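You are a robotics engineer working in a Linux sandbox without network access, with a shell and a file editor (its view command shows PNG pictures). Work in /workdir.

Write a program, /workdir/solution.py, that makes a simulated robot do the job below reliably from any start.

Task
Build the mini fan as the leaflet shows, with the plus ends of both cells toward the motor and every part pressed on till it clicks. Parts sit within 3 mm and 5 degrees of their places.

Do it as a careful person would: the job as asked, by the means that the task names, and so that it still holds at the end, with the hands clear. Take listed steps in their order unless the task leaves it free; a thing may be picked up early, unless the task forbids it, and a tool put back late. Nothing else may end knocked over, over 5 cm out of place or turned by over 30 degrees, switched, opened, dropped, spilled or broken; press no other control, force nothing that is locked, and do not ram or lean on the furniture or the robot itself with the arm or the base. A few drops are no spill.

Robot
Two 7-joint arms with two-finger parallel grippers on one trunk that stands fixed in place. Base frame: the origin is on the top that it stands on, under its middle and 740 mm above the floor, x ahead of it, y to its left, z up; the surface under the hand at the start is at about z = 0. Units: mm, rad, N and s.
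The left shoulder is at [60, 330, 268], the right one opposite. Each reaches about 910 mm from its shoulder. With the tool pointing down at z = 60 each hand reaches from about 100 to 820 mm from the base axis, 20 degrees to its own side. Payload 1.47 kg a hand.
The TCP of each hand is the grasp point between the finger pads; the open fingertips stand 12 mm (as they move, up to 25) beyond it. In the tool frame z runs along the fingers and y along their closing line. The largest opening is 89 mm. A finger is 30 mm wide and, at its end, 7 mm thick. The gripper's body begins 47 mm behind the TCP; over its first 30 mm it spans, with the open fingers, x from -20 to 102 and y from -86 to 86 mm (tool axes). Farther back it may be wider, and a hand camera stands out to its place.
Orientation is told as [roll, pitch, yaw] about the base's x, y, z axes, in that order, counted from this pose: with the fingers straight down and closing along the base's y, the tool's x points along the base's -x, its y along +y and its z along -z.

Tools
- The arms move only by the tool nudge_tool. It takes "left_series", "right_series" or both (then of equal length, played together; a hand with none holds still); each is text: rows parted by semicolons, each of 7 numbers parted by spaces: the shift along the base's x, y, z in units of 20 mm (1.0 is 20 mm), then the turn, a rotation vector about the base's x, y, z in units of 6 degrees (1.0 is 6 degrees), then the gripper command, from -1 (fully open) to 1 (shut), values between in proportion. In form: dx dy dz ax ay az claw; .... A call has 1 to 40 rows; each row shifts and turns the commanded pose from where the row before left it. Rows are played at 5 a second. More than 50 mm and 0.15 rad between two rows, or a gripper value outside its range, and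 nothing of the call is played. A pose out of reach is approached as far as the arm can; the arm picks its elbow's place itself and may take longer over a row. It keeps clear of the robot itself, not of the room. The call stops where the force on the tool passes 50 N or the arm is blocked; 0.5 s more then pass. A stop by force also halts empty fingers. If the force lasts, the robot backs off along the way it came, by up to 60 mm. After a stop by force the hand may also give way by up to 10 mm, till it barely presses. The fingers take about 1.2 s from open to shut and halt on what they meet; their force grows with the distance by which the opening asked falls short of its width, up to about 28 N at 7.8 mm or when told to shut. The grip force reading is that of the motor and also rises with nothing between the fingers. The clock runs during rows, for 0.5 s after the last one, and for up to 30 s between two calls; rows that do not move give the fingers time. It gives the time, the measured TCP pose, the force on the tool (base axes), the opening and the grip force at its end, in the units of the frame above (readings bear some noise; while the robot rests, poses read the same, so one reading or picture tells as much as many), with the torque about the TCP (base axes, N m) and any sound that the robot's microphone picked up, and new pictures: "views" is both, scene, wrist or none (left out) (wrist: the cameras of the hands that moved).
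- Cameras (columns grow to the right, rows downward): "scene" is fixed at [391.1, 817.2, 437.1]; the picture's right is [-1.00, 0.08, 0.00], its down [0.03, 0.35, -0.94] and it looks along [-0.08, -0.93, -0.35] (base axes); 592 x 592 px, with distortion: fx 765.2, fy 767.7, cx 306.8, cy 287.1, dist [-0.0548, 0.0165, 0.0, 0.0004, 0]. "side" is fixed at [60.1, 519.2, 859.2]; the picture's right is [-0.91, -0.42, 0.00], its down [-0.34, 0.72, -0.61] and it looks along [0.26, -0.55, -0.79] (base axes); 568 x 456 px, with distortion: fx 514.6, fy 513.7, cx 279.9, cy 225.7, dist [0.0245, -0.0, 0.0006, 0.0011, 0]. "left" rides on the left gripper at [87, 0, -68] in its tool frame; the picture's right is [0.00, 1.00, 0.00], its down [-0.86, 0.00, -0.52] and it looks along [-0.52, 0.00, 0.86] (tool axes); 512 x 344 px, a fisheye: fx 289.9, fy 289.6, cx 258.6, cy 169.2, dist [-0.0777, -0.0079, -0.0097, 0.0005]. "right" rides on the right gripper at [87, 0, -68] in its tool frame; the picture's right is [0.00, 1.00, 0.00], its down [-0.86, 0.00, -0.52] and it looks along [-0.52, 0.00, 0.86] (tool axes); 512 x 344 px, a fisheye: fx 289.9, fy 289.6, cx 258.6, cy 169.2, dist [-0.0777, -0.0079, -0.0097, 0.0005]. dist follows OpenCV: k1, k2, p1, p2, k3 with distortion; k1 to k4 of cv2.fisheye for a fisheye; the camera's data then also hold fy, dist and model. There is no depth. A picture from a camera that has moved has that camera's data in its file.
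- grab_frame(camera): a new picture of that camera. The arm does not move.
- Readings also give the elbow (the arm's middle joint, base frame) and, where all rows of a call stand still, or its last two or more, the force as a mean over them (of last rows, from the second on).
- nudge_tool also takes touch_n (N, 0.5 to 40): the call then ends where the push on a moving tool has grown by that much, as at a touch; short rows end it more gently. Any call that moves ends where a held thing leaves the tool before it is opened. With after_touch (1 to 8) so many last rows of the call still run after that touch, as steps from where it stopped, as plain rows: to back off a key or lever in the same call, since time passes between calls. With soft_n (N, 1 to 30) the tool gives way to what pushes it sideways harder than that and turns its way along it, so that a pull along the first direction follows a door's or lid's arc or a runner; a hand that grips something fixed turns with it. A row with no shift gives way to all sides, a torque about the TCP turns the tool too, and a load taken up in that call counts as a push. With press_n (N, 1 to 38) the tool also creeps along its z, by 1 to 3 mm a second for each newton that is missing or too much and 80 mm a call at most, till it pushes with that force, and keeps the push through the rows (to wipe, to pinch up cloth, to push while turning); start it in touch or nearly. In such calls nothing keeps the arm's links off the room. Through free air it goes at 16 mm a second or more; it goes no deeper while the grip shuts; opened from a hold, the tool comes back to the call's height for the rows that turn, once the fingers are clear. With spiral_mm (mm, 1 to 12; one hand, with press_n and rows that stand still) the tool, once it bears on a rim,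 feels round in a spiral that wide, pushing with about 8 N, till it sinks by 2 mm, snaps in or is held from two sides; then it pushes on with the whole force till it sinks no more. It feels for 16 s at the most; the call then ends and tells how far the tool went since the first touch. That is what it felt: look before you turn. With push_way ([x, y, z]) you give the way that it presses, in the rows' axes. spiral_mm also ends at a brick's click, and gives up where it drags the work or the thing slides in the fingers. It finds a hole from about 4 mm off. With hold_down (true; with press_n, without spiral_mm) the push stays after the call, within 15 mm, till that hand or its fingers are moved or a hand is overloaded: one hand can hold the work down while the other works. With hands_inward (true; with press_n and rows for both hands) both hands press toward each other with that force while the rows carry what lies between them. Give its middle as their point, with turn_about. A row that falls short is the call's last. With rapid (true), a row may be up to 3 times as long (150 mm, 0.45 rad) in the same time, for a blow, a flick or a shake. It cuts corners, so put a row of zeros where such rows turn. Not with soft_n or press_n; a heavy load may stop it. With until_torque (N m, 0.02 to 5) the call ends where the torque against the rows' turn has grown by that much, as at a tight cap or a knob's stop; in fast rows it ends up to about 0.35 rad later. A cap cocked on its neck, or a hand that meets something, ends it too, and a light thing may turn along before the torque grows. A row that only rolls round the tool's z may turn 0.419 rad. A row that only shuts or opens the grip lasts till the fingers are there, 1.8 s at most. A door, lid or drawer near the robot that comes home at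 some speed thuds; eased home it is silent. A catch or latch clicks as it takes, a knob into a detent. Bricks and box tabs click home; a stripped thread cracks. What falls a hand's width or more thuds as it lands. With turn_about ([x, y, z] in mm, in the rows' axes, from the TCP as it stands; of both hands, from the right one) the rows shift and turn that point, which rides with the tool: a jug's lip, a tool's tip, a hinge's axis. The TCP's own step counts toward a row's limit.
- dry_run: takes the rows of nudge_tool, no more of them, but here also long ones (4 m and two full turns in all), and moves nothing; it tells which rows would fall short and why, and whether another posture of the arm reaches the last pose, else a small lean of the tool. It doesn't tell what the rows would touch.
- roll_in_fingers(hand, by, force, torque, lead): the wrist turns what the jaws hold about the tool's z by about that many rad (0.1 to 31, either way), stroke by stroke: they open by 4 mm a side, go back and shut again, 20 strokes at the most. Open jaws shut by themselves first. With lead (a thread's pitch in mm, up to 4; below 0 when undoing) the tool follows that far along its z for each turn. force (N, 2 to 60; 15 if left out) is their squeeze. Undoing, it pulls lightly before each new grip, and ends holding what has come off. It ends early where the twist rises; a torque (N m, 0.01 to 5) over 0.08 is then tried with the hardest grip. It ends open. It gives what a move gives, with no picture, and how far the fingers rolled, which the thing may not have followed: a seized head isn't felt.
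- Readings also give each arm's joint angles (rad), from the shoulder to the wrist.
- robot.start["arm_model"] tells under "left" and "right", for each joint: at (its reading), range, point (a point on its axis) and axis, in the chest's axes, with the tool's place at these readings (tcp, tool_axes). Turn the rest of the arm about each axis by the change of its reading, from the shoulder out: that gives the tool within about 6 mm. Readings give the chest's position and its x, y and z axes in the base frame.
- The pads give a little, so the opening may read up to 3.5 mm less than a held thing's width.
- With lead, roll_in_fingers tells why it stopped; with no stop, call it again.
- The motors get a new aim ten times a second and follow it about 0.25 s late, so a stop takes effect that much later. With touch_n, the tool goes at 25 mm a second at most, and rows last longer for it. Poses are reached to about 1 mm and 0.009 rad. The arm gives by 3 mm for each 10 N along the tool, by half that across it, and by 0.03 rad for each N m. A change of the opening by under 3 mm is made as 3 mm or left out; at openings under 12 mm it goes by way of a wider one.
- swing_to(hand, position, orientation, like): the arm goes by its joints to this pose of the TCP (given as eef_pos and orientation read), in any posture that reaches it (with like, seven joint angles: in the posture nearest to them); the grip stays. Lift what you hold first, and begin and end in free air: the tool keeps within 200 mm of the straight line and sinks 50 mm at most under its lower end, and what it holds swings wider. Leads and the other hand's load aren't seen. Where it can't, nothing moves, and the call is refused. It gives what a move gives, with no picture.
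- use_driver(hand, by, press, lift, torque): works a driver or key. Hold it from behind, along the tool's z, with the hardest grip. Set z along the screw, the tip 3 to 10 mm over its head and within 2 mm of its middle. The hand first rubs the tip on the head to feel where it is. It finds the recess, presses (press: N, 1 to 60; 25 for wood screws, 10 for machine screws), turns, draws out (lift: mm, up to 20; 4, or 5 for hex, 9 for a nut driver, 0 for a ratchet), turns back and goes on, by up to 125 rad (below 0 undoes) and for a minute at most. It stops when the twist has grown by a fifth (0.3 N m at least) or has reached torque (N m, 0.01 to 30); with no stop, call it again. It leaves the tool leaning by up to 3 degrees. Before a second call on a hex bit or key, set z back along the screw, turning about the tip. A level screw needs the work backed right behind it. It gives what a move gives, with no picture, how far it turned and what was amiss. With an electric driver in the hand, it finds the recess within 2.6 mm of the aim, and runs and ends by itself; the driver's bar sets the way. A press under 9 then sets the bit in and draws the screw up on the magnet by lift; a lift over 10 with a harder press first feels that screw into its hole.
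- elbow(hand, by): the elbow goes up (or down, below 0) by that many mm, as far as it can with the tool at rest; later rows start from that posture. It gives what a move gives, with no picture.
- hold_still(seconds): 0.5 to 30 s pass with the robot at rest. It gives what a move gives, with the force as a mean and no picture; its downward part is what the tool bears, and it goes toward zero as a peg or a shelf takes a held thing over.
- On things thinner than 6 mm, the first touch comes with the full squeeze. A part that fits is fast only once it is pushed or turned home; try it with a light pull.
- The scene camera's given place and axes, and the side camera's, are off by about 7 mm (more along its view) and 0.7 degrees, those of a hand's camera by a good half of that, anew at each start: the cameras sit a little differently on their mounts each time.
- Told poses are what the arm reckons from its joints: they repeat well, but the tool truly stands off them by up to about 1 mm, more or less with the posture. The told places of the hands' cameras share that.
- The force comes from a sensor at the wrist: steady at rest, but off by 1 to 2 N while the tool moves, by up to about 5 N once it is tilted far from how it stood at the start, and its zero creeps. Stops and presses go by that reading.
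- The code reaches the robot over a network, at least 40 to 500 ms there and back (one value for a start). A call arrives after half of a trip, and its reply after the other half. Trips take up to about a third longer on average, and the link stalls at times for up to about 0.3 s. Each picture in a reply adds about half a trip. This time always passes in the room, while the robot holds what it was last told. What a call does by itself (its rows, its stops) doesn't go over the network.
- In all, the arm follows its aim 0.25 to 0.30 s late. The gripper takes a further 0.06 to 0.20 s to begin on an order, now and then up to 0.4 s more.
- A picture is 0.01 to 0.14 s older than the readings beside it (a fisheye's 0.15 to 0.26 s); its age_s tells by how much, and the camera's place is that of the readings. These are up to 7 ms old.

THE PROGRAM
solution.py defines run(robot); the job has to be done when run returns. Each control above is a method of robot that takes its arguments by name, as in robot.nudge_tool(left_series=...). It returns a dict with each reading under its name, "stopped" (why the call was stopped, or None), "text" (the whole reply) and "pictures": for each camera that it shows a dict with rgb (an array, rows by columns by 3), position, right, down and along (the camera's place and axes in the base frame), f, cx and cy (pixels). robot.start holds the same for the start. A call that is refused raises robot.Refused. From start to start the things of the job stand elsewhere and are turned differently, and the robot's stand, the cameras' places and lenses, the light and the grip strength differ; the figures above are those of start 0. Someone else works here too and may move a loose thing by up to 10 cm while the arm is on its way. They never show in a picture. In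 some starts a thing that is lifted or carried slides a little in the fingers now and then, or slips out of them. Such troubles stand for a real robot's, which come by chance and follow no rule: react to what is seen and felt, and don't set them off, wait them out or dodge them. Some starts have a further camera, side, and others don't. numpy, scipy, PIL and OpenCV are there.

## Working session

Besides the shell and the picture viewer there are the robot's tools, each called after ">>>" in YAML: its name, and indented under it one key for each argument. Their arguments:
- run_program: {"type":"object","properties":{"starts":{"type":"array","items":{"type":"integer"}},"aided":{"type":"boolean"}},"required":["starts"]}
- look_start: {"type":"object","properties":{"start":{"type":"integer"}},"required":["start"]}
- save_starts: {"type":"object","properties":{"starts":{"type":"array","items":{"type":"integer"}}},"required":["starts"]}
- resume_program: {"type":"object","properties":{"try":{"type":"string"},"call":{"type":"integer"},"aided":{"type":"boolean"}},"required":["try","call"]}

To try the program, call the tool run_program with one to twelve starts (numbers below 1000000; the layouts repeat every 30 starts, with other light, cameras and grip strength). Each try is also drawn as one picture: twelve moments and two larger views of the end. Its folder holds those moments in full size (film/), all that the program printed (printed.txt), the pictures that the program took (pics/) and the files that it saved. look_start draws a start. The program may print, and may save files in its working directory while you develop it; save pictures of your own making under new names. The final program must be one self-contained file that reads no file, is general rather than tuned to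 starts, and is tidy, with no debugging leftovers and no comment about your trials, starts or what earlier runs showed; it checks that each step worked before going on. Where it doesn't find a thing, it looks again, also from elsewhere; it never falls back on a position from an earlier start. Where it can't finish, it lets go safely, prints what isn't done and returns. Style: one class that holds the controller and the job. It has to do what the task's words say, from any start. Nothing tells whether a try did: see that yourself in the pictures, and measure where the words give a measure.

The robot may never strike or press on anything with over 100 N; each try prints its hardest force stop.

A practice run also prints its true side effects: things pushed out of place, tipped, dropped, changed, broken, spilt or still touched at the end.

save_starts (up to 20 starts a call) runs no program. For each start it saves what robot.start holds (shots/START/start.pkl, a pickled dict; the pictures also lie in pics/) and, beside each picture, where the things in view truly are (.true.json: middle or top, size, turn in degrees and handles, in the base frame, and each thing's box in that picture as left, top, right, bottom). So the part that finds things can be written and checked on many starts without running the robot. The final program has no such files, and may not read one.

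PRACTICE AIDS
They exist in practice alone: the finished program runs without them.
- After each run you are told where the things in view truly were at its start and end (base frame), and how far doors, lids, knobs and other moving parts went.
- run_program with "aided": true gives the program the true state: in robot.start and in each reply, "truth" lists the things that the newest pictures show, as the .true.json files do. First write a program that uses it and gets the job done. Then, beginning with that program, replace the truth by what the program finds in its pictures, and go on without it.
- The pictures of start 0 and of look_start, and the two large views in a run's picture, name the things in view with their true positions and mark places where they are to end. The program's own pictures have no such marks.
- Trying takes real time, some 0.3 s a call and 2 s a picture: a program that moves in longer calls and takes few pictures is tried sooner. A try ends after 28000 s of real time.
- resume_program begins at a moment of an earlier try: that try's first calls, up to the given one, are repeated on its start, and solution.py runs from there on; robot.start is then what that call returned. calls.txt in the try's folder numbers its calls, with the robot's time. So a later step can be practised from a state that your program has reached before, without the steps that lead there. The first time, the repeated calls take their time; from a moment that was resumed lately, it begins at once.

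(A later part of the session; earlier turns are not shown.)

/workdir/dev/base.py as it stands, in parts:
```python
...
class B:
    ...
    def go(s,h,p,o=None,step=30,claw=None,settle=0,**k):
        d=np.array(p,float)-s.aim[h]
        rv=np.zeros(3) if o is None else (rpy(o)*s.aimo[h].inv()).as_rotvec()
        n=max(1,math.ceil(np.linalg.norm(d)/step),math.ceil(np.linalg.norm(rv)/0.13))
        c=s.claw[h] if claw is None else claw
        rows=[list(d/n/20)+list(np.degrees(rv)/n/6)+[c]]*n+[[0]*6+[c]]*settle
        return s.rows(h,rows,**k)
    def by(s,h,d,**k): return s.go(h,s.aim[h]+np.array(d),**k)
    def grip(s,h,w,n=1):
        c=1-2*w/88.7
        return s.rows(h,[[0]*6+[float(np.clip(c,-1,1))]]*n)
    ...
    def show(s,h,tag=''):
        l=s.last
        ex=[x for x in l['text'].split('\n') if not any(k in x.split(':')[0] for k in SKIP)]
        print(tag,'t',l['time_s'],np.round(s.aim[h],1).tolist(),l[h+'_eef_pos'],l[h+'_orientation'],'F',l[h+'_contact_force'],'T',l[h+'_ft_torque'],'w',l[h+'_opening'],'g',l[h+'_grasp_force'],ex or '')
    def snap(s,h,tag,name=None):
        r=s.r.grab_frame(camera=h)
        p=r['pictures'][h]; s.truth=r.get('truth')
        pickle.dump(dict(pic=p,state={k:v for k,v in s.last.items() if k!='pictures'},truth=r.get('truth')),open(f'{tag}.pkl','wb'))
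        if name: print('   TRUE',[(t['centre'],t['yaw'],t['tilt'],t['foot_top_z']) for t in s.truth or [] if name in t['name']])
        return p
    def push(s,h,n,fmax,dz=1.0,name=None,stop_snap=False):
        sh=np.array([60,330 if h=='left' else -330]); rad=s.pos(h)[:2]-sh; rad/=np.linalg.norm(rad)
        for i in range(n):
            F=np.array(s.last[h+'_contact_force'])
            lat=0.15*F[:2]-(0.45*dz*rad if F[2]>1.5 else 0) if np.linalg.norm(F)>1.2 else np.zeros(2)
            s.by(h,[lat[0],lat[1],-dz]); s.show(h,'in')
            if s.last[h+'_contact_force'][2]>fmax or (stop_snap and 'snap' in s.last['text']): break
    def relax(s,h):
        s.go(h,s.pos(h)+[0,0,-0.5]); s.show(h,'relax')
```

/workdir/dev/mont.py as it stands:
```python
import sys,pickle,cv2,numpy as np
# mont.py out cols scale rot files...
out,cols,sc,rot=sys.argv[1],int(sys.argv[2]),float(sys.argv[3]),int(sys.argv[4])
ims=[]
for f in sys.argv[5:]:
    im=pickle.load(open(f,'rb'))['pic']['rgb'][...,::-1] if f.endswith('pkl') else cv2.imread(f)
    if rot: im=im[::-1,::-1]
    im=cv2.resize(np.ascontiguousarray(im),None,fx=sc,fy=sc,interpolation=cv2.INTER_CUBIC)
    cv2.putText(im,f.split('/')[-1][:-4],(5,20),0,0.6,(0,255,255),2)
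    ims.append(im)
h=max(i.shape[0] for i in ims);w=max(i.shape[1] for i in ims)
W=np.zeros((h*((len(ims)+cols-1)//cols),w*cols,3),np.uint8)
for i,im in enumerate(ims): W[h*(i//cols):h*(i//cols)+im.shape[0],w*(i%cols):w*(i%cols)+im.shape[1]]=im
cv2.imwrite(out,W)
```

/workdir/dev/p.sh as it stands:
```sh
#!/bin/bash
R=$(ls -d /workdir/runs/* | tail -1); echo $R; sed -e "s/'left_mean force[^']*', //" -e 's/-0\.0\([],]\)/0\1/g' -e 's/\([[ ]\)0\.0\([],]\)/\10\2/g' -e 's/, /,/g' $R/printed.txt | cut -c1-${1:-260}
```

```bash
cd /workdir; dev/p.sh; R=$(ls -d runs/* | tail -1); tail -1 $R/calls.txt; python3 dev/mont.py m1.png 3 1.3 1 $R/a?.pkl
```

```text
/workdir/runs/008_start0
above t 70.1 [235.0,-220.0,110.0] [236.0,-219.1,109.5] [0.004,0.003,-1.571] F [0.3,-0.5,-0.2] T [0.06,0.07,-0.01] w 77.5 g 0.0 
down t 71.8 [235.0,-220.0,48.5] [236.0,-219.1,49.1] [0.002,0,-1.571] F [0.1,-0.2,0.1] T [0.03,0.02,0] w 77.5 g 0.1 
   TRUE [([235.0,-220.0,31.0],-90.0,0,[25.0,37.0])]
grip t 73.9 [235.0,-220.0,48.5] [236.4,-219.3,49.0] [0.002,0,-1.571] F [0,-0.1,0.4] T [0.03,0.01,-0.01] w 58.1 g 27.4 ['right_mean force: [0.02,-0.12,0.28]']
   TRUE [([236.0,-220.0,31.0],-90.0,0,[25.0,37.0])]
lift t 75.1 [235.0,-220.0,98.5] [236.5,-219.8,98.7] [0.002,0.002,-1.571] F [0,-0.2,-0.2] T [0.03,0.01,-0.01] w 58.1 g 27.6 
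   TRUE [([236.0,-220.0,81.0],-90.0,0,[75.0,87.0])]
over t 77.2 [302.0,-37.0,98.0] [303.2,-35.8,98.3] [0.002,0,-1.571] F [0.1,-0.6,0] T [0.09,0.01,-0.01] w 58.1 g 27.5 
over t 78.1 [302.0,-37.0,80.0] [303.8,-36.8,79.8] [0.002,0,-1.571] F [-0.2,-0.2,-0.6] T [0.04,-0.02,-0.01] w 58.1 g 27.3 
   TRUE [([303.0,-37.0,62.0],-90.0,0,[56.0,68.0])]
in t 79.0 [302.0,-37.0,79.0] [303.5,-37.1,78.9] [0.002,0,-1.571] F [-0.5,-0.2,-0.2] T [0.05,-0.08,0] w 58.1 g 27.1 
in t 79.8 [302.0,-37.0,78.0] [303.4,-36.9,78.0] [0.002,0,-1.571] F [0,0.2,-0.2] T [-0.03,0,0] w 58.1 g 27.4 
in t 80.7 [302.0,-37.0,77.0] [303.4,-37.0,76.8] [0.002,0,-1.571] F [-0.2,-0.2,-0.1] T [0.04,-0.04,-0.01] w 58.1 g 27.2 
in t 81.5 [302.0,-37.0,76.0] [303.3,-37.1,76.8] [0.002,0,-1.571] F [-0.2,-0.3,-0.1] T [0.05,-0.03,-0.01] w 58.1 g 27.1 
in t 82.3 [302.0,-37.0,75.0] [303.5,-36.6,76.2] [0.002,0,-1.571] F [-1.3,-0.6,1.5] T [0.04,-0.05,-0.01] w 58.1 g 27.5 
in t 83.1 [301.8,-37.1,74.0] [303.4,-36.3,75.9] [0,0,-1.571] F [-2.3,-1.9,5.2] T [0.04,0.06,0] w 58.1 g 27.5 
in t 84.0 [301.2,-37.7,73.0] [303.3,-36.3,75.8] [0.002,0.002,-1.571] F [-2.4,-0.5,5.1] T [0.05,0.03,-0.01] w 58.1 g 27.4 
in t 84.8 [300.5,-38.1,72.0] [302.5,-36.5,74.8] [0.002,0.002,-1.571] F [-1.8,-0.7,5.6] T [0.05,0.04,-0.01] w 58.1 g 27.8 
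in t 85.6 [300.0,-38.6,71.0] [301.5,-37.7,72.0] [0.003,0.003,-1.571] F [0,1.8,0.9] T [0.1,-0.01,-0.01] w 58.1 g 27.7 
in t 86.4 [300.0,-38.3,70.0] [301.5,-37.7,70.6] [0.001,0.002,-1.571] F [0.4,0.8,0.2] T [0.08,0.02,-0.01] w 58.1 g 27.2 
in t 87.2 [300.0,-38.3,69.0] [301.6,-37.6,69.7] [0.002,0,-1.571] F [0.3,0.1,-0.2] T [0.1,0,0] w 58.1 g 27.8 
in t 88.1 [300.0,-38.3,68.0] [301.7,-37.3,68.4] [0.002,0,-1.571] F [0,0,0] T [0.05,-0.04,-0.01] w 58.1 g 27.6 
in t 88.9 [300.0,-38.3,67.0] [301.5,-37.4,67.3] [0.002,0.002,-1.571] F [0.3,0,0.2] T [0.05,-0.02,-0.01] w 58.1 g 27.3 
in t 89.7 [300.0,-38.3,66.0] [301.6,-37.5,66.8] [0.004,0.003,-1.571] F [0.3,2.0,0.3] T [0.07,-0.01,-0.01] w 58.1 g 27.5 
in t 90.5 [300.0,-38.0,65.0] [301.8,-37.4,66.2] [0.002,0,-1.571] F [-0.5,0.3,2.9] T [0,-0.02,0] w 58.1 g 27.9 
in t 91.4 [299.6,-38.3,64.0] [302.0,-37.2,66.1] [0.002,0,-1.571] F [-1.3,-0.6,6.1] T [-0.02,-0.01,0] w 58.1 g 27.6 
in t 92.2 [299.2,-38.8,63.0] [302.0,-37.3,66.1] [0.004,0.002,-1.571] F [-0.5,0,7.5] T [-0.03,-0.02,-0.01] w 58.1 g 27.9 
in t 93.0 [298.8,-39.1,62.0] [301.9,-37.2,66.0] [0.007,0.002,-1.573] F [0.6,-0.8,9.7] T [-0.05,-0.01,-0.01] w 58.1 g 27.5 
in t 93.8 [298.6,-39.6,61.0] [301.8,-37.2,66.0] [0.007,0.004,-1.571] F [-0.1,0.1,11.6] T [-0.04,0,-0.01] w 58.1 g 27.6 
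in t 94.7 [298.3,-39.9,60.0] [301.8,-37.2,65.9] [0.007,0.004,-1.571] F [-0.8,-0.7,13.9] T [-0.06,0,-0.01] w 58.1 g 27.3 
in t 95.5 [297.9,-40.4,59.0] [301.9,-37.2,65.9] [0.007,0.005,-1.571] F [-0.8,0.9,13.6] T [-0.03,0,-0.01] w 58.1 g 27.5 
in t 96.3 [297.5,-40.6,58.0] [301.7,-37.1,64.9] [0.009,0.007,-1.571] F [1.4,1.0,12.5] T [0.06,0.08,0.01] w 58.1 g 27.5 ['heard: snap']
in t 97.2 [297.4,-40.8,57.0] [301.7,-37.1,64.8] [0.011,0.007,-1.571] F [0.8,-0.2,14.6] T [0.06,0.01,0] w 58.1 g 27.7 
in t 98.0 [297.2,-41.1,56.0] [301.7,-37.3,64.3] [0.011,0.009,-1.571] F [0.3,1.1,15.6] T [0.08,0,-0.02] w 58.1 g 27.2 
in t 98.8 [297.0,-41.3,55.0] [301.7,-37.2,62.5] [0.011,0.009,-1.569] F [0,0.9,16.0] T [0.05,0.04,-0.01] w 58.1 g 28.3 
in t 99.8 [296.7,-41.5,54.0] [301.7,-37.2,62.1] [0.011,0.009,-1.569] F [-0.2,0.9,16.0] T [0.05,0.03,-0.01] w 58.1 g 28.0 
in t 100.6 [296.4,-41.7,53.0] [301.9,-37.2,60.6] [0.012,0.009,-1.569] F [-0.1,0.5,15.7] T [0.09,-0.05,-0.01] w 58.1 g 27.8 
in t 101.5 [296.1,-42.0,52.0] [301.9,-37.4,60.0] [0.016,0.01,-1.571] F [1.9,2.9,13.9] T [0.13,-0.09,-0.01] w 58.1 g 27.5 
in t 102.3 [296.1,-41.9,51.0] [301.8,-37.5,59.0] [0.012,0.009,-1.572] F [2.1,0.5,15.5] T [0.07,-0.05,-0.01] w 58.1 g 27.9 
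in t 103.1 [296.1,-42.2,50.0] [301.7,-37.6,58.6] [0.014,0.01,-1.571] F [2.2,2.6,15.3] T [0.11,-0.04,-0.03] w 58.1 g 27.3 
in t 104.0 [296.2,-42.1,49.0] [301.4,-37.6,57.7] [0.014,0.01,-1.571] F [2.4,2.5,15.4] T [0.09,-0.04,-0.01] w 58.1 g 27.1 
in t 104.8 [296.2,-42.1,48.0] [301.6,-38.1,56.2] [0.012,0.009,-1.571] F [2.4,1.0,15.8] T [0.06,0,-0.01] w 58.1 g 27.5 
in t 105.6 [296.3,-42.3,47.0] [301.6,-38.0,54.8] [0.014,0.009,-1.571] F [2.0,1.1,15.7] T [0.03,-0.03,-0.01] w 57.5 g 27.1 
in t 106.4 [296.3,-42.5,46.0] [301.6,-38.0,54.5] [0.014,0.011,-1.571] F [1.9,3.1,15.5] T [0.03,-0.04,-0.01] w 57.5 g 27.0 
in t 107.2 [296.3,-42.4,45.0] [301.5,-38.0,52.9] [0.012,0.009,-1.571] F [2.0,0.8,15.3] T [0.04,-0.02,0] w 57.5 g 26.9 
in t 108.0 [296.3,-42.6,44.0] [301.8,-38.1,52.2] [0.012,0.009,-1.572] F [2.0,1.0,15.1] T [0.04,-0.02,-0.01] w 57.5 g 27.0 
in t 108.9 [296.3,-42.8,43.0] [301.7,-38.5,50.6] [0.014,0.01,-1.571] F [2.2,2.5,14.9] T [0.08,-0.01,-0.01] w 57.5 g 27.2 
in t 109.7 [296.4,-42.8,42.0] [301.8,-38.4,49.8] [0.012,0.009,-1.571] F [2.0,1.1,15.1] T [0.08,-0.04,0] w 57.5 g 27.0 
in t 110.5 [296.4,-43.0,41.0] [301.6,-38.5,49.0] [0.014,0.011,-1.571] F [1.8,3.2,14.6] T [0.06,-0.05,0] w 57.5 g 26.1 
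in t 111.3 [296.4,-42.8,40.0] [301.7,-38.9,47.9] [0.012,0.009,-1.571] F [2.0,1.4,14.9] T [0.06,-0.03,-0.01] w 57.5 g 26.6 
   TRUE [([302.0,-38.0,47.0],-90.0,0,[41.0,53.0])]
relax t 112.3 [301.7,-38.9,47.4] [302.4,-38.7,48.2] [0.002,0.002,-1.569] F [-1.4,0.4,1.2] T [0.09,-0.03,0.05] w 57.5 g 26.4 
open t 113.5 [301.7,-38.9,47.4] [302.5,-38.6,48.1] [0.002,0.002,-1.569] F [-0.3,-0.3,-0.1] T [0.04,-0.05,-0.01] w 75.5 g 0.0 ['right_mean force: [-0.44,-0.15,0.18]']
lift t 114.6 [301.7,-38.9,87.4] [303.3,-38.3,88.4] [0.004,0.004,-1.569] F [-0.1,0,0.1] T [0.01,-0.02,-0.01] w 75.5 g 0.0 
   TRUE [([303.0,-38.0,47.0],-90.0,0,[41.0,53.0])]
137 114.6 s grab_frame
```

View /workdir/m1.png

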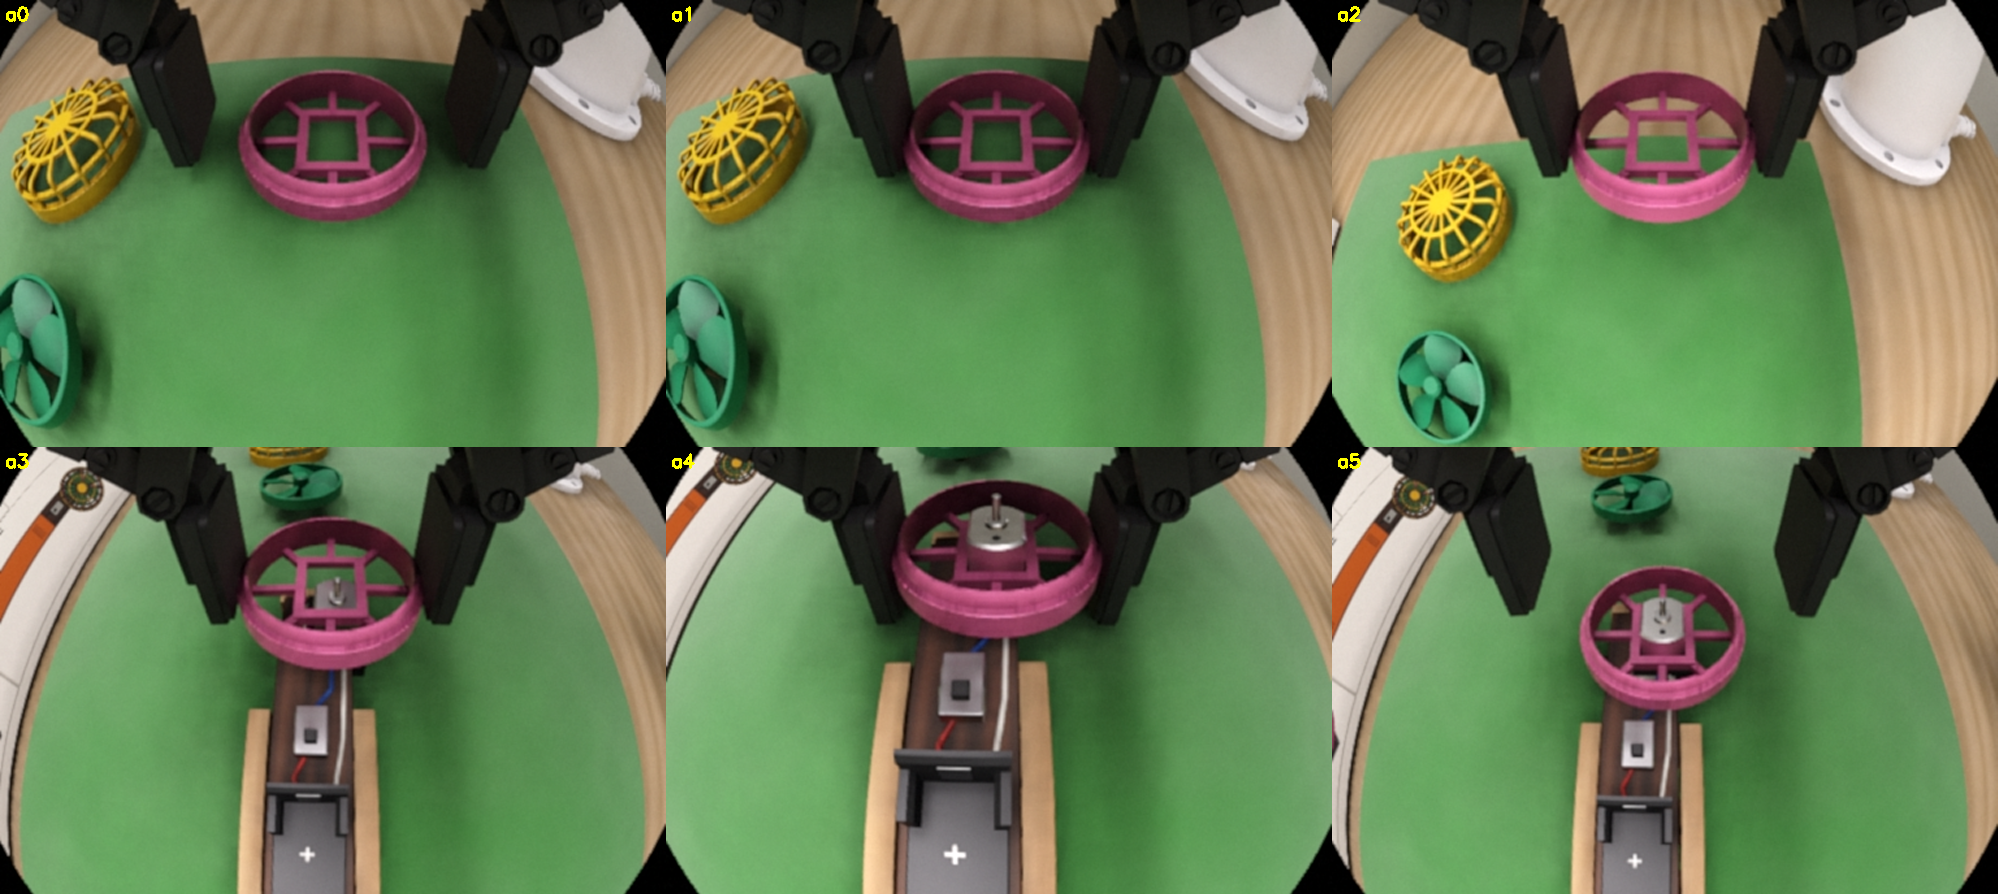

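```bash
cd /workdir; cat dev/base.py > solution.py; cat >> solution.py <<'E'
def run(robot):
    b=B(robot)
    h='right'
    b.aim[h]=np.array([303.1,-38.2,87.8])
    b.go(h,[320,-140,110],[0,0,Q],claw=-0.5); b.show(h,'above')
    b.go(h,[320,-140,60],step=15); b.show(h,'down'); b.snap(h,'a0','prop')
    b.grip(h,0); b.show(h,'grip'); b.snap(h,'a1','prop')
    for i in range(4):
        b.by(h,[0,0,2]); b.show(h,'lift')
    b.by(h,[0,0,42]); b.show(h,'lift'); b.snap(h,'a2','prop')
    b.go(h,[302.6,-37.7,110]); b.show(h,'over')
    b.go(h,[302.6,-37.7,90]); b.show(h,'over'); b.snap(h,'a3','prop')
    b.push(h,24,26,stop_snap=True)
    b.snap(h,'a4','prop')
    b.relax(h)
    b.grip(h,62); b.show(h,'open')
    b.by(h,[0,0,40]); b.show(h,'lift'); b.snap(h,'a5','prop')
    b.go(h,[335,-220,110],[0,0,Q],claw=-0.8); b.show(h,'above')
    b.go(h,[335,-220,48.5],step=15); b.show(h,'down'); b.snap(h,'b0','cage')
    b.grip(h,0); b.show(h,'grip'); b.snap(h,'b1','cage')
    b.by(h,[0,0,60]); b.show(h,'lift'); b.snap(h,'b2','cage')
    b.go(h,[302.6,-37.7,110]); b.show(h,'over')
    b.go(h,[302.6,-37.7,92]); b.show(h,'over'); b.snap(h,'b3','cage')
    b.go(h,[302.6,-37.7,80],step=3,touch_n=3); b.show(h,'over')
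    b.push(h,22,26,stop_snap=True)
    b.snap(h,'b4','cage')
    b.relax(h)
    b.grip(h,75); b.show(h,'open')
    b.by(h,[0,0,40]); b.show(h,'lift'); b.snap(h,'b5','cage')
E
```

```text
(no output)
```

>>> resume_program:
  try: "008_start0"
  call: 136
  aided: true

```text
start 0: the program ran to its end; ended at 169 s after 62 calls; force stops 0; side effects: none; picture: runs/009_start0/film.png
truly, at the start (base frame, mm): fan motor middle [230.0, -145.0, 42.0], turned -90.0 degrees; guard dish middle [235.0, -220.0, 31.0], turned -90.0 degrees; fan propeller middle [320.0, -140.0, 41.0], turned -90.0 degrees; guard cage middle [335.0, -220.0, 36.0], turned -90.0 degrees; blue cell middle [215.0, 230.0, 32.0], turned -90.0 degrees; blue cell middle [265.0, 230.0, 32.0], turned -90.0 degrees; battery cover middle [370.0, 230.0, 35.0], turned -90.0 degrees; mini fan leaflet middle [580.0, -24.0, 133.0], turned -90.0 degrees; fan stick middle [307.0, 45.0, 38.0], turned -90.0 degrees; mini fan board middle [300.0, 25.0, 21.0], turned -90.0 degrees
truly, at the end (base frame, mm): fan motor middle [303.0, -38.0, 45.0], turned -90.0 degrees; guard dish middle [303.0, -38.0, 47.0], turned -90.0 degrees; fan propeller middle [303.0, -38.0, 61.0], turned -90.0 degrees; guard cage middle [303.0, -38.0, 60.0], turned -90.0 degrees; blue cell middle [215.0, 230.0, 32.0], turned -90.0 degrees; blue cell middle [265.0, 230.0, 32.0], turned -90.0 degrees; battery cover middle [370.0, 230.0, 35.0], turned -90.0 degrees; mini fan board middle [300.0, 25.0, 21.0], turned -90.0 degrees; fan stick middle [307.0, 44.0, 38.0], turned -90.0 degrees; mini fan leaflet middle [580.0, -24.0, 133.0], turned -90.0 degrees
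90.0, 0, [68.0, 90.0])]
over t 154.7 [302.6, -37.7, 80.0] [303.0, -38.5, 80.4] [-0.004, -0.002, -1.571] F [0.2, -0.1, 0.2] T [0.02, 0.02, 0.0] w 59.2 g 26.8 
in t 155.5 [302.6, -37.7, 79.0] [303.1, -38.6, 79.1] [-0.005, -0.002, -1.571] F [-0.1, -0.3, 0.0] T [0.05, -0.01, -0.01] w 59.2 g 27.1 
in t 156.4 [302.6, -37.7, 78.0] [303.0, -38.6, 78.0] [-0.005, -0.002, -1.571] F [0.0, 0.0, -0.1] T [0.0, 0.0, -0.01] w 59.2 g 27.6 
in t 157.2 [302.6, -37.7, 77.0] [303.2, -38.6, 77.0] [-0.004, -0.002, -1.571] F [-0.2, -0.3, -0.1] T [0.03, -0.03, -0.01] w 59.2 g 27.5 
in t 158.0 [302.6, -37.7, 76.0] [303.0, -38.5, 76.1] [-0.004, 0.0, -1.571] F [-0.5, 0.6, 0.1] T [0.05, -0.04, -0.02] w 59.2 g 26.8 
in t 158.8 [302.6, -37.7, 75.0] [302.9, -38.4, 74.9] [-0.004, -0.002, -1.571] F [-0.3, 0.2, 0.3] T [0.01, -0.02, -0.01] w 59.2 g 27.3 
in t 159.6 [302.6, -37.7, 74.0] [302.9, -38.3, 74.1] [-0.004, -0.002, -1.571] F [0.0, 0.3, 0.3] T [0.0, 0.03, 0.0] w 59.2 g 27.6 
in t 160.4 [302.6, -37.7, 73.0] [303.0, -38.1, 74.0] [-0.004, -0.002, -1.571] F [-0.5, -0.4, 2.9] T [0.01, 0.03, -0.01] w 59.2 g 27.5 
in t 161.3 [302.2, -38.1, 72.0] [303.2, -38.1, 74.0] [-0.004, 0.0, -1.571] F [-1.5, 0.0, 4.9] T [0.03, 0.04, -0.01] w 59.2 g 27.8 
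in t 162.1 [301.7, -38.5, 71.0] [303.1, -38.0, 73.9] [-0.002, 0.0, -1.571] F [-0.9, -0.9, 7.0] T [0.0, 0.02, -0.01] w 59.2 g 27.4 
in t 162.9 [301.3, -38.9, 70.0] [303.0, -38.1, 73.9] [-0.001, 0.002, -1.571] F [-0.5, 0.9, 6.5] T [0.03, 0.05, -0.01] w 59.2 g 27.2 
in t 163.7 [300.9, -39.1, 69.0] [303.0, -38.1, 73.8] [0.0, 0.002, -1.571] F [-0.3, -0.8, 10.9] T [-0.01, 0.03, 0.0] w 59.2 g 27.4 
in t 164.6 [300.6, -39.6, 68.0] [303.0, -38.0, 73.8] [0.0, 0.002, -1.571] F [-0.1, -0.5, 10.9] T [0.0, 0.06, -0.01] w 59.2 g 27.3 
in t 165.4 [300.3, -40.0, 67.0] [302.7, -38.0, 72.8] [0.0, 0.003, -1.571] F [-0.6, 0.8, 10.8] T [0.03, 0.07, -0.01] w 59.2 g 27.3 ['heard: snap']
   TRUE [([303.0, -38.0, 60.0], -90.0, 0, [49.0, 71.0])]
relax t 166.4 [302.7, -38.0, 72.3] [302.8, -38.0, 72.9] [-0.003, 0.002, -1.571] F [0.2, 2.2, 0.2] T [0.1, -0.01, 0.0] w 59.2 g 27.3 
open t 167.6 [302.7, -38.0, 72.3] [302.8, -38.4, 72.7] [-0.003, 0.002, -1.571] F [-0.2, 0.0, -0.1] T [0.0, -0.02, -0.01] w 75.1 g 0.1 ['left_mean force: [0.06, -0.58, -0.14]', 'right_mean force: [-0.07, 0.51, -0.07]']
lift t 168.6 [302.7, -38.0, 112.3] [302.6, -38.5, 112.4] [-0.001, 0.002, -1.571] F [0.1, -0.4, -0.2] T [0.06, 0.01, -0.02] w 75.1 g 0.1 
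   TRUE [([303.0, -38.0, 60.0], -90.0, 0, [49.0, 71.0])]
```

```bash
cd /workdir; dev/p.sh; R=$(ls -d runs/* | tail -1); tail -1 $R/calls.txt; python3 dev/mont.py m1.png 3 1.2 1 $R/[ab]?.pkl
```

```text
/workdir/runs/009_start0
above t 116.0 [320.0,-140.0,110.0] [319.3,-140.4,109.8] [-0.005,0,-1.568] F [-0.3,-0.6,-0.1] T [0.08,-0.03,-0.01] w 66.3 g 0.0 
down t 117.4 [320.0,-140.0,60.0] [320.0,-140.0,60.2] [-0.007,-0.004,-1.569] F [-0.2,0,-0.2] T [-0.01,-0.02,0] w 66.3 g 0.0 
   TRUE [([320.0,-140.0,41.0],-90.0,0,[35.0,46.0])]
grip t 119.5 [320.0,-140.0,60.0] [320.1,-139.9,60.5] [-0.005,-0.002,-1.567] F [-0.3,-0.2,0.1] T [0.02,-0.04,-0.01] w 45.9 g 27.3 ['right_mean force: [-0.26,0.03,0.03]']
   TRUE [([320.0,-140.0,41.0],-90.0,0,[35.0,46.0])]
lift t 120.5 [320.0,-140.0,62.0] [320.1,-139.9,62.3] [-0.005,-0.002,-1.567] F [-0.2,-0.2,-0.4] T [0.03,-0.05,-0.01] w 45.9 g 28.0 
lift t 121.3 [320.0,-140.0,64.0] [320.1,-139.9,64.2] [-0.005,-0.002,-1.567] F [-0.1,-0.4,-0.3] T [0.06,-0.04,-0.01] w 45.9 g 28.1 
lift t 122.1 [320.0,-140.0,66.0] [320.1,-139.8,66.8] [-0.005,-0.002,-1.567] F [-0.4,-0.6,-0.1] T [0.09,-0.06,-0.01] w 45.9 g 27.9 
lift t 123.0 [320.0,-140.0,68.0] [320.3,-139.8,67.6] [-0.005,-0.002,-1.567] F [-0.2,-0.3,0.2] T [0.03,-0.02,-0.01] w 45.9 g 27.3 
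lift t 124.0 [320.0,-140.0,110.0] [319.9,-140.1,110.0] [-0.003,-0.002,-1.567] F [0.3,-0.3,-0.1] T [0.05,0.04,0] w 45.9 g 28.2 
   TRUE [([320.0,-140.0,90.0],-90.0,0,[85.0,96.0])]
over t 125.5 [302.6,-37.7,110.0] [302.6,-37.1,110.0] [-0.005,-0.002,-1.567] F [0,-0.7,-0.1] T [0.11,0.01,-0.01] w 45.9 g 27.0 
over t 126.3 [302.6,-37.7,90.0] [302.4,-37.1,89.7] [-0.005,-0.002,-1.567] F [0,-0.3,0.1] T [0.04,0,0] w 45.9 g 27.8 
   TRUE [([302.0,-37.0,70.0],-90.0,0,[64.0,76.0])]
in t 127.3 [302.6,-37.7,89.0] [302.5,-37.4,88.9] [-0.005,-0.002,-1.567] F [-0.1,-0.5,-0.1] T [0.08,-0.01,-0.01] w 45.9 g 27.6 
in t 128.1 [302.6,-37.7,88.0] [302.5,-37.5,87.7] [-0.005,-0.002,-1.567] F [-0.1,-0.5,0] T [0.08,-0.02,-0.01] w 45.9 g 27.1 
in t 129.0 [302.6,-37.7,87.0] [302.5,-37.7,86.8] [-0.005,-0.002,-1.567] F [0.1,-0.3,0.1] T [0.05,0.01,-0.01] w 45.9 g 28.2 
in t 129.8 [302.6,-37.7,86.0] [302.5,-37.7,86.8] [-0.005,-0.002,-1.567] F [0.2,-0.3,0.1] T [0.05,0.03,0] w 45.9 g 27.2 
in t 130.6 [302.6,-37.7,85.0] [302.6,-37.5,85.8] [-0.005,-0.002,-1.567] F [0.3,0.1,0.2] T [0.01,-0.01,0] w 45.9 g 26.9 
in t 131.4 [302.6,-37.7,84.0] [302.7,-37.6,84.6] [-0.005,-0.002,-1.567] F [0.2,-0.1,-0.1] T [0.03,0.01,-0.01] w 45.9 g 27.2 
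in t 132.2 [302.6,-37.7,83.0] [302.7,-37.6,83.7] [-0.005,-0.002,-1.567] F [0.2,-0.2,-0.2] T [0.05,0.02,-0.01] w 45.9 g 27.7 
in t 133.2 [302.6,-37.7,82.0] [302.5,-37.8,82.7] [-0.005,-0.002,-1.567] F [-0.1,-0.1,-0.2] T [0.03,-0.01,-0.02] w 45.9 g 27.2 
in t 134.0 [302.6,-37.7,81.0] [302.5,-37.6,81.6] [-0.005,-0.002,-1.567] F [-0.2,-0.3,0.4] T [0.06,-0.04,0] w 45.9 g 27.4 
in t 134.9 [302.6,-37.7,80.0] [302.6,-37.5,81.4] [-0.003,-0.002,-1.567] F [-0.2,-0.6,2.6] T [0.03,-0.01,0] w 45.9 g 27.9 
in t 135.7 [302.3,-38.1,79.0] [302.7,-37.6,81.4] [-0.003,0,-1.567] F [-1.3,-0.1,5.0] T [0.04,0,0] w 45.9 g 28.1 
in t 136.5 [301.8,-38.5,78.0] [302.7,-37.6,81.3] [-0.002,0,-1.568] F [-0.5,-0.7,6.8] T [0.01,-0.03,0] w 45.9 g 27.7 
in t 137.3 [301.4,-39.0,77.0] [302.7,-37.7,81.2] [-0.002,0.002,-1.568] F [-0.9,0.2,8.6] T [0.05,0,-0.01] w 45.9 g 27.6 
in t 138.2 [301.0,-39.3,76.0] [302.8,-37.6,80.3] [-0.002,0.002,-1.568] F [-1.4,0.3,9.0] T [0.04,-0.03,0] w 45.9 g 27.7 ['heard: snap']
   TRUE [([302.0,-38.0,60.0],-90.0,0,[55.0,66.0])]
relax t 139.1 [302.8,-37.6,79.8] [302.8,-37.5,80.3] [-0.003,-0.002,-1.568] F [0.2,0.2,0.7] T [0.05,-0.07,0.01] w 45.9 g 27.5 
open t 140.3 [302.8,-37.6,79.8] [302.8,-37.4,80.3] [-0.004,-0.002,-1.571] F [-0.2,-0.2,0.1] T [0.02,-0.02,-0.01] w 61.9 g 0.0 ['right_mean force: [-0.04,-0.1,0.17]']
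lift t 141.4 [302.8,-37.6,119.8] [302.0,-37.7,119.9] [-0.004,0,-1.571] F [-0.1,-0.4,-0.1] T [0.06,-0.01,-0.02] w 61.9 g 0.0 
   TRUE [([302.0,-37.0,61.0],-90.0,0,[55.0,66.0])]
above t 143.5 [335.0,-220.0,110.0] [335.4,-220.8,110.5] [-0.004,0,-1.571] F [0,0,-0.1] T [0,0,-0.01] w 79.9 g 0.0 
down t 145.2 [335.0,-220.0,48.5] [335.2,-220.3,48.4] [-0.005,-0.002,-1.571] F [0,-0.2,-0.1] T [0.03,0,0] w 79.9 g 0.1 
   TRUE [([335.0,-220.0,36.0],-90.0,0,[25.0,47.0])]
grip t 147.3 [335.0,-220.0,48.5] [335.0,-220.3,48.4] [-0.004,-0.002,-1.571] F [-0.2,0,0.1] T [0.01,-0.04,0] w 59.2 g 27.4 ['right_mean force: [-0.01,-0.18,0.12]']
   TRUE [([335.0,-220.0,36.0],-90.0,0,[25.0,47.0])]
lift t 148.5 [335.0,-220.0,108.5] [335.1,-220.9,108.9] [-0.004,-0.002,-1.571] F [-0.2,-0.1,0.1] T [0.02,-0.04,0] w 59.2 g 27.4 
   TRUE [([335.0,-220.0,96.0],-90.0,0,[85.0,107.0])]
over t 151.4 [302.6,-37.7,110.0] [302.8,-38.7,110.0] [-0.004,-0.002,-1.571] F [-0.2,0,0.1] T [0,-0.04,0] w 59.2 g 27.0 
over t 152.3 [302.6,-37.7,92.0] [302.7,-38.9,91.7] [-0.004,-0.002,-1.571] F [0.3,-0.1,-0.4] T [0.02,0.05,0] w 59.2 g 27.0 
   TRUE [([302.0,-38.0,79.0],-90.0,0,[68.0,90.0])]
over t 154.7 [302.6,-37.7,80.0] [303.0,-38.5,80.4] [-0.004,-0.002,-1.571] F [0.2,-0.1,0.2] T [0.02,0.02,0] w 59.2 g 26.8 
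in t 155.5 [302.6,-37.7,79.0] [303.1,-38.6,79.1] [-0.005,-0.002,-1.571] F [-0.1,-0.3,0] T [0.05,-0.01,-0.01] w 59.2 g 27.1 
in t 156.4 [302.6,-37.7,78.0] [303.0,-38.6,78.0] [-0.005,-0.002,-1.571] F [0,0,-0.1] T [0,0,-0.01] w 59.2 g 27.6 
in t 157.2 [302.6,-37.7,77.0] [303.2,-38.6,77.0] [-0.004,-0.002,-1.571] F [-0.2,-0.3,-0.1] T [0.03,-0.03,-0.01] w 59.2 g 27.5 
in t 158.0 [302.6,-37.7,76.0] [303.0,-38.5,76.1] [-0.004,0,-1.571] F [-0.5,0.6,0.1] T [0.05,-0.04,-0.02] w 59.2 g 26.8 
in t 158.8 [302.6,-37.7,75.0] [302.9,-38.4,74.9] [-0.004,-0.002,-1.571] F [-0.3,0.2,0.3] T [0.01,-0.02,-0.01] w 59.2 g 27.3 
in t 159.6 [302.6,-37.7,74.0] [302.9,-38.3,74.1] [-0.004,-0.002,-1.571] F [0,0.3,0.3] T [0,0.03,0] w 59.2 g 27.6 
in t 160.4 [302.6,-37.7,73.0] [303.0,-38.1,74.0] [-0.004,-0.002,-1.571] F [-0.5,-0.4,2.9] T [0.01,0.03,-0.01] w 59.2 g 27.5 
in t 161.3 [302.2,-38.1,72.0] [303.2,-38.1,74.0] [-0.004,0,-1.571] F [-1.5,0,4.9] T [0.03,0.04,-0.01] w 59.2 g 27.8 
in t 162.1 [301.7,-38.5,71.0] [303.1,-38.0,73.9] [-0.002,0,-1.571] F [-0.9,-0.9,7.0] T [0,0.02,-0.01] w 59.2 g 27.4 
in t 162.9 [301.3,-38.9,70.0] [303.0,-38.1,73.9] [-0.001,0.002,-1.571] F [-0.5,0.9,6.5] T [0.03,0.05,-0.01] w 59.2 g 27.2 
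in t 163.7 [300.9,-39.1,69.0] [303.0,-38.1,73.8] [0,0.002,-1.571] F [-0.3,-0.8,10.9] T [-0.01,0.03,0] w 59.2 g 27.4 
in t 164.6 [300.6,-39.6,68.0] [303.0,-38.0,73.8] [0,0.002,-1.571] F [-0.1,-0.5,10.9] T [0,0.06,-0.01] w 59.2 g 27.3 
in t 165.4 [300.3,-40.0,67.0] [302.7,-38.0,72.8] [0,0.003,-1.571] F [-0.6,0.8,10.8] T [0.03,0.07,-0.01] w 59.2 g 27.3 ['heard: snap']
   TRUE [([303.0,-38.0,60.0],-90.0,0,[49.0,71.0])]
relax t 166.4 [302.7,-38.0,72.3] [302.8,-38.0,72.9] [-0.003,0.002,-1.571] F [0.2,2.2,0.2] T [0.1,-0.01,0] w 59.2 g 27.3 
open t 167.6 [302.7,-38.0,72.3] [302.8,-38.4,72.7] [-0.003,0.002,-1.571] F [-0.2,0,-0.1] T [0,-0.02,-0.01] w 75.1 g 0.1 ['right_mean force: [-0.07,0.51,-0.07]']
lift t 168.6 [302.7,-38.0,112.3] [302.6,-38.5,112.4] [-0.001,0.002,-1.571] F [0.1,-0.4,-0.2] T [0.06,0.01,-0.02] w 75.1 g 0.1 
   TRUE [([303.0,-38.0,60.0],-90.0,0,[49.0,71.0])]
198 168.7 s grab_frame
```

View /workdir/m1.png

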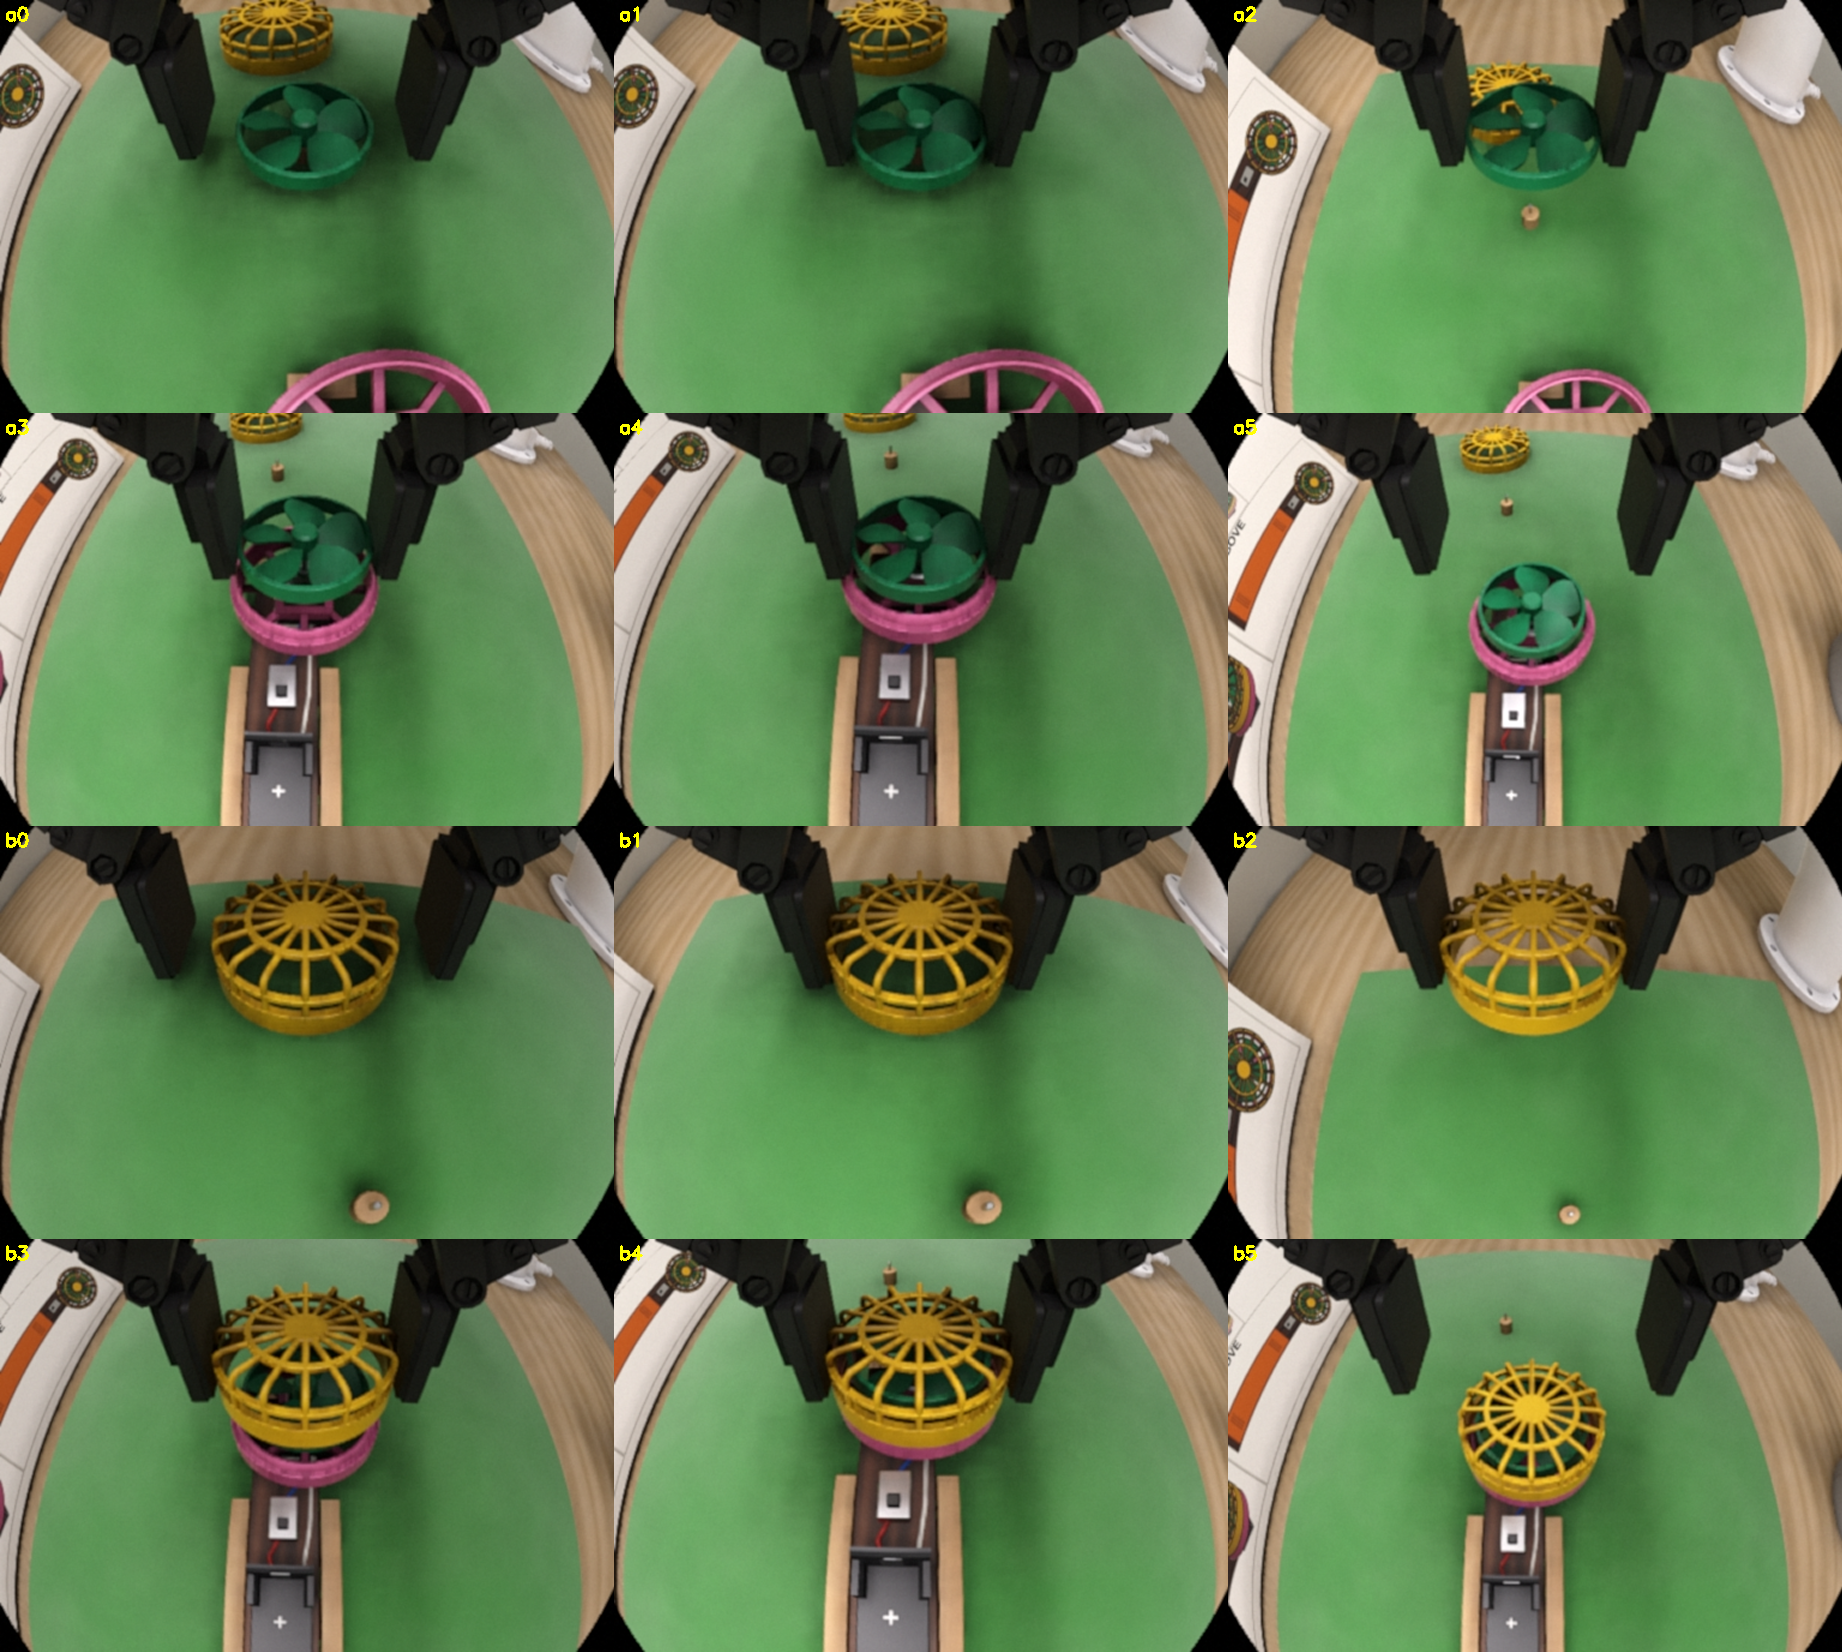

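```bash
cd /workdir; cat dev/base.py > solution.py; cat >> solution.py <<'E'
def run(robot):
    b=B(robot)
    b.go('right',[300,-280,200])
    h='left'
    for k,(x,yb) in enumerate([(265,50.3),(215,106.3)]):
        t='ab'[k]
        b.go(h,[x,230,110],[0,0,Q],claw=0.2); b.show(h,'above')
        b.go(h,[x,230,54],step=15); b.show(h,'down'); b.snap(h,t+'0','cell')
        b.grip(h,0); b.show(h,'grip'); b.snap(h,t+'1','cell')
        b.by(h,[0,0,50]); b.show(h,'lift')
        b.go(h,[310,yb,104]); b.show(h,'over')
        b.go(h,[310,yb,85]); b.show(h,'over'); b.snap(h,t+'3','cell')
        b.go(h,[310,yb,60],step=3,touch_n=3); b.show(h,'over')
        b.push(h,20,26,stop_snap=True)
        b.snap(h,t+'4','cell')
        b.relax(h)
        b.grip(h,26); b.show(h,'open')
        b.by(h,[0,0,40]); b.show(h,'lift'); b.snap(h,t+'5','cell')
    b.go(h,[370,230,110],[0,0,Q],claw=-0.1); b.show(h,'above')
    b.go(h,[370,230,56],step=15); b.show(h,'down'); b.snap(h,'c0','cover')
    b.grip(h,0); b.show(h,'grip'); b.snap(h,'c1','cover')
    b.by(h,[0,0,50]); b.show(h,'lift')
    b.go(h,[310,78.3,106]); b.show(h,'over')
    b.go(h,[310,78.3,88]); b.show(h,'over'); b.snap(h,'c3','cover')
    b.go(h,[310,78.3,55],step=3,touch_n=3); b.show(h,'over')
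    b.push(h,20,26,stop_snap=True)
    b.snap(h,'c4','cover')
    b.relax(h)
    b.grip(h,42); b.show(h,'open')
    b.by(h,[0,0,40]); b.show(h,'lift'); b.snap(h,'c5','cover')
E
```

```text
(no output)
```

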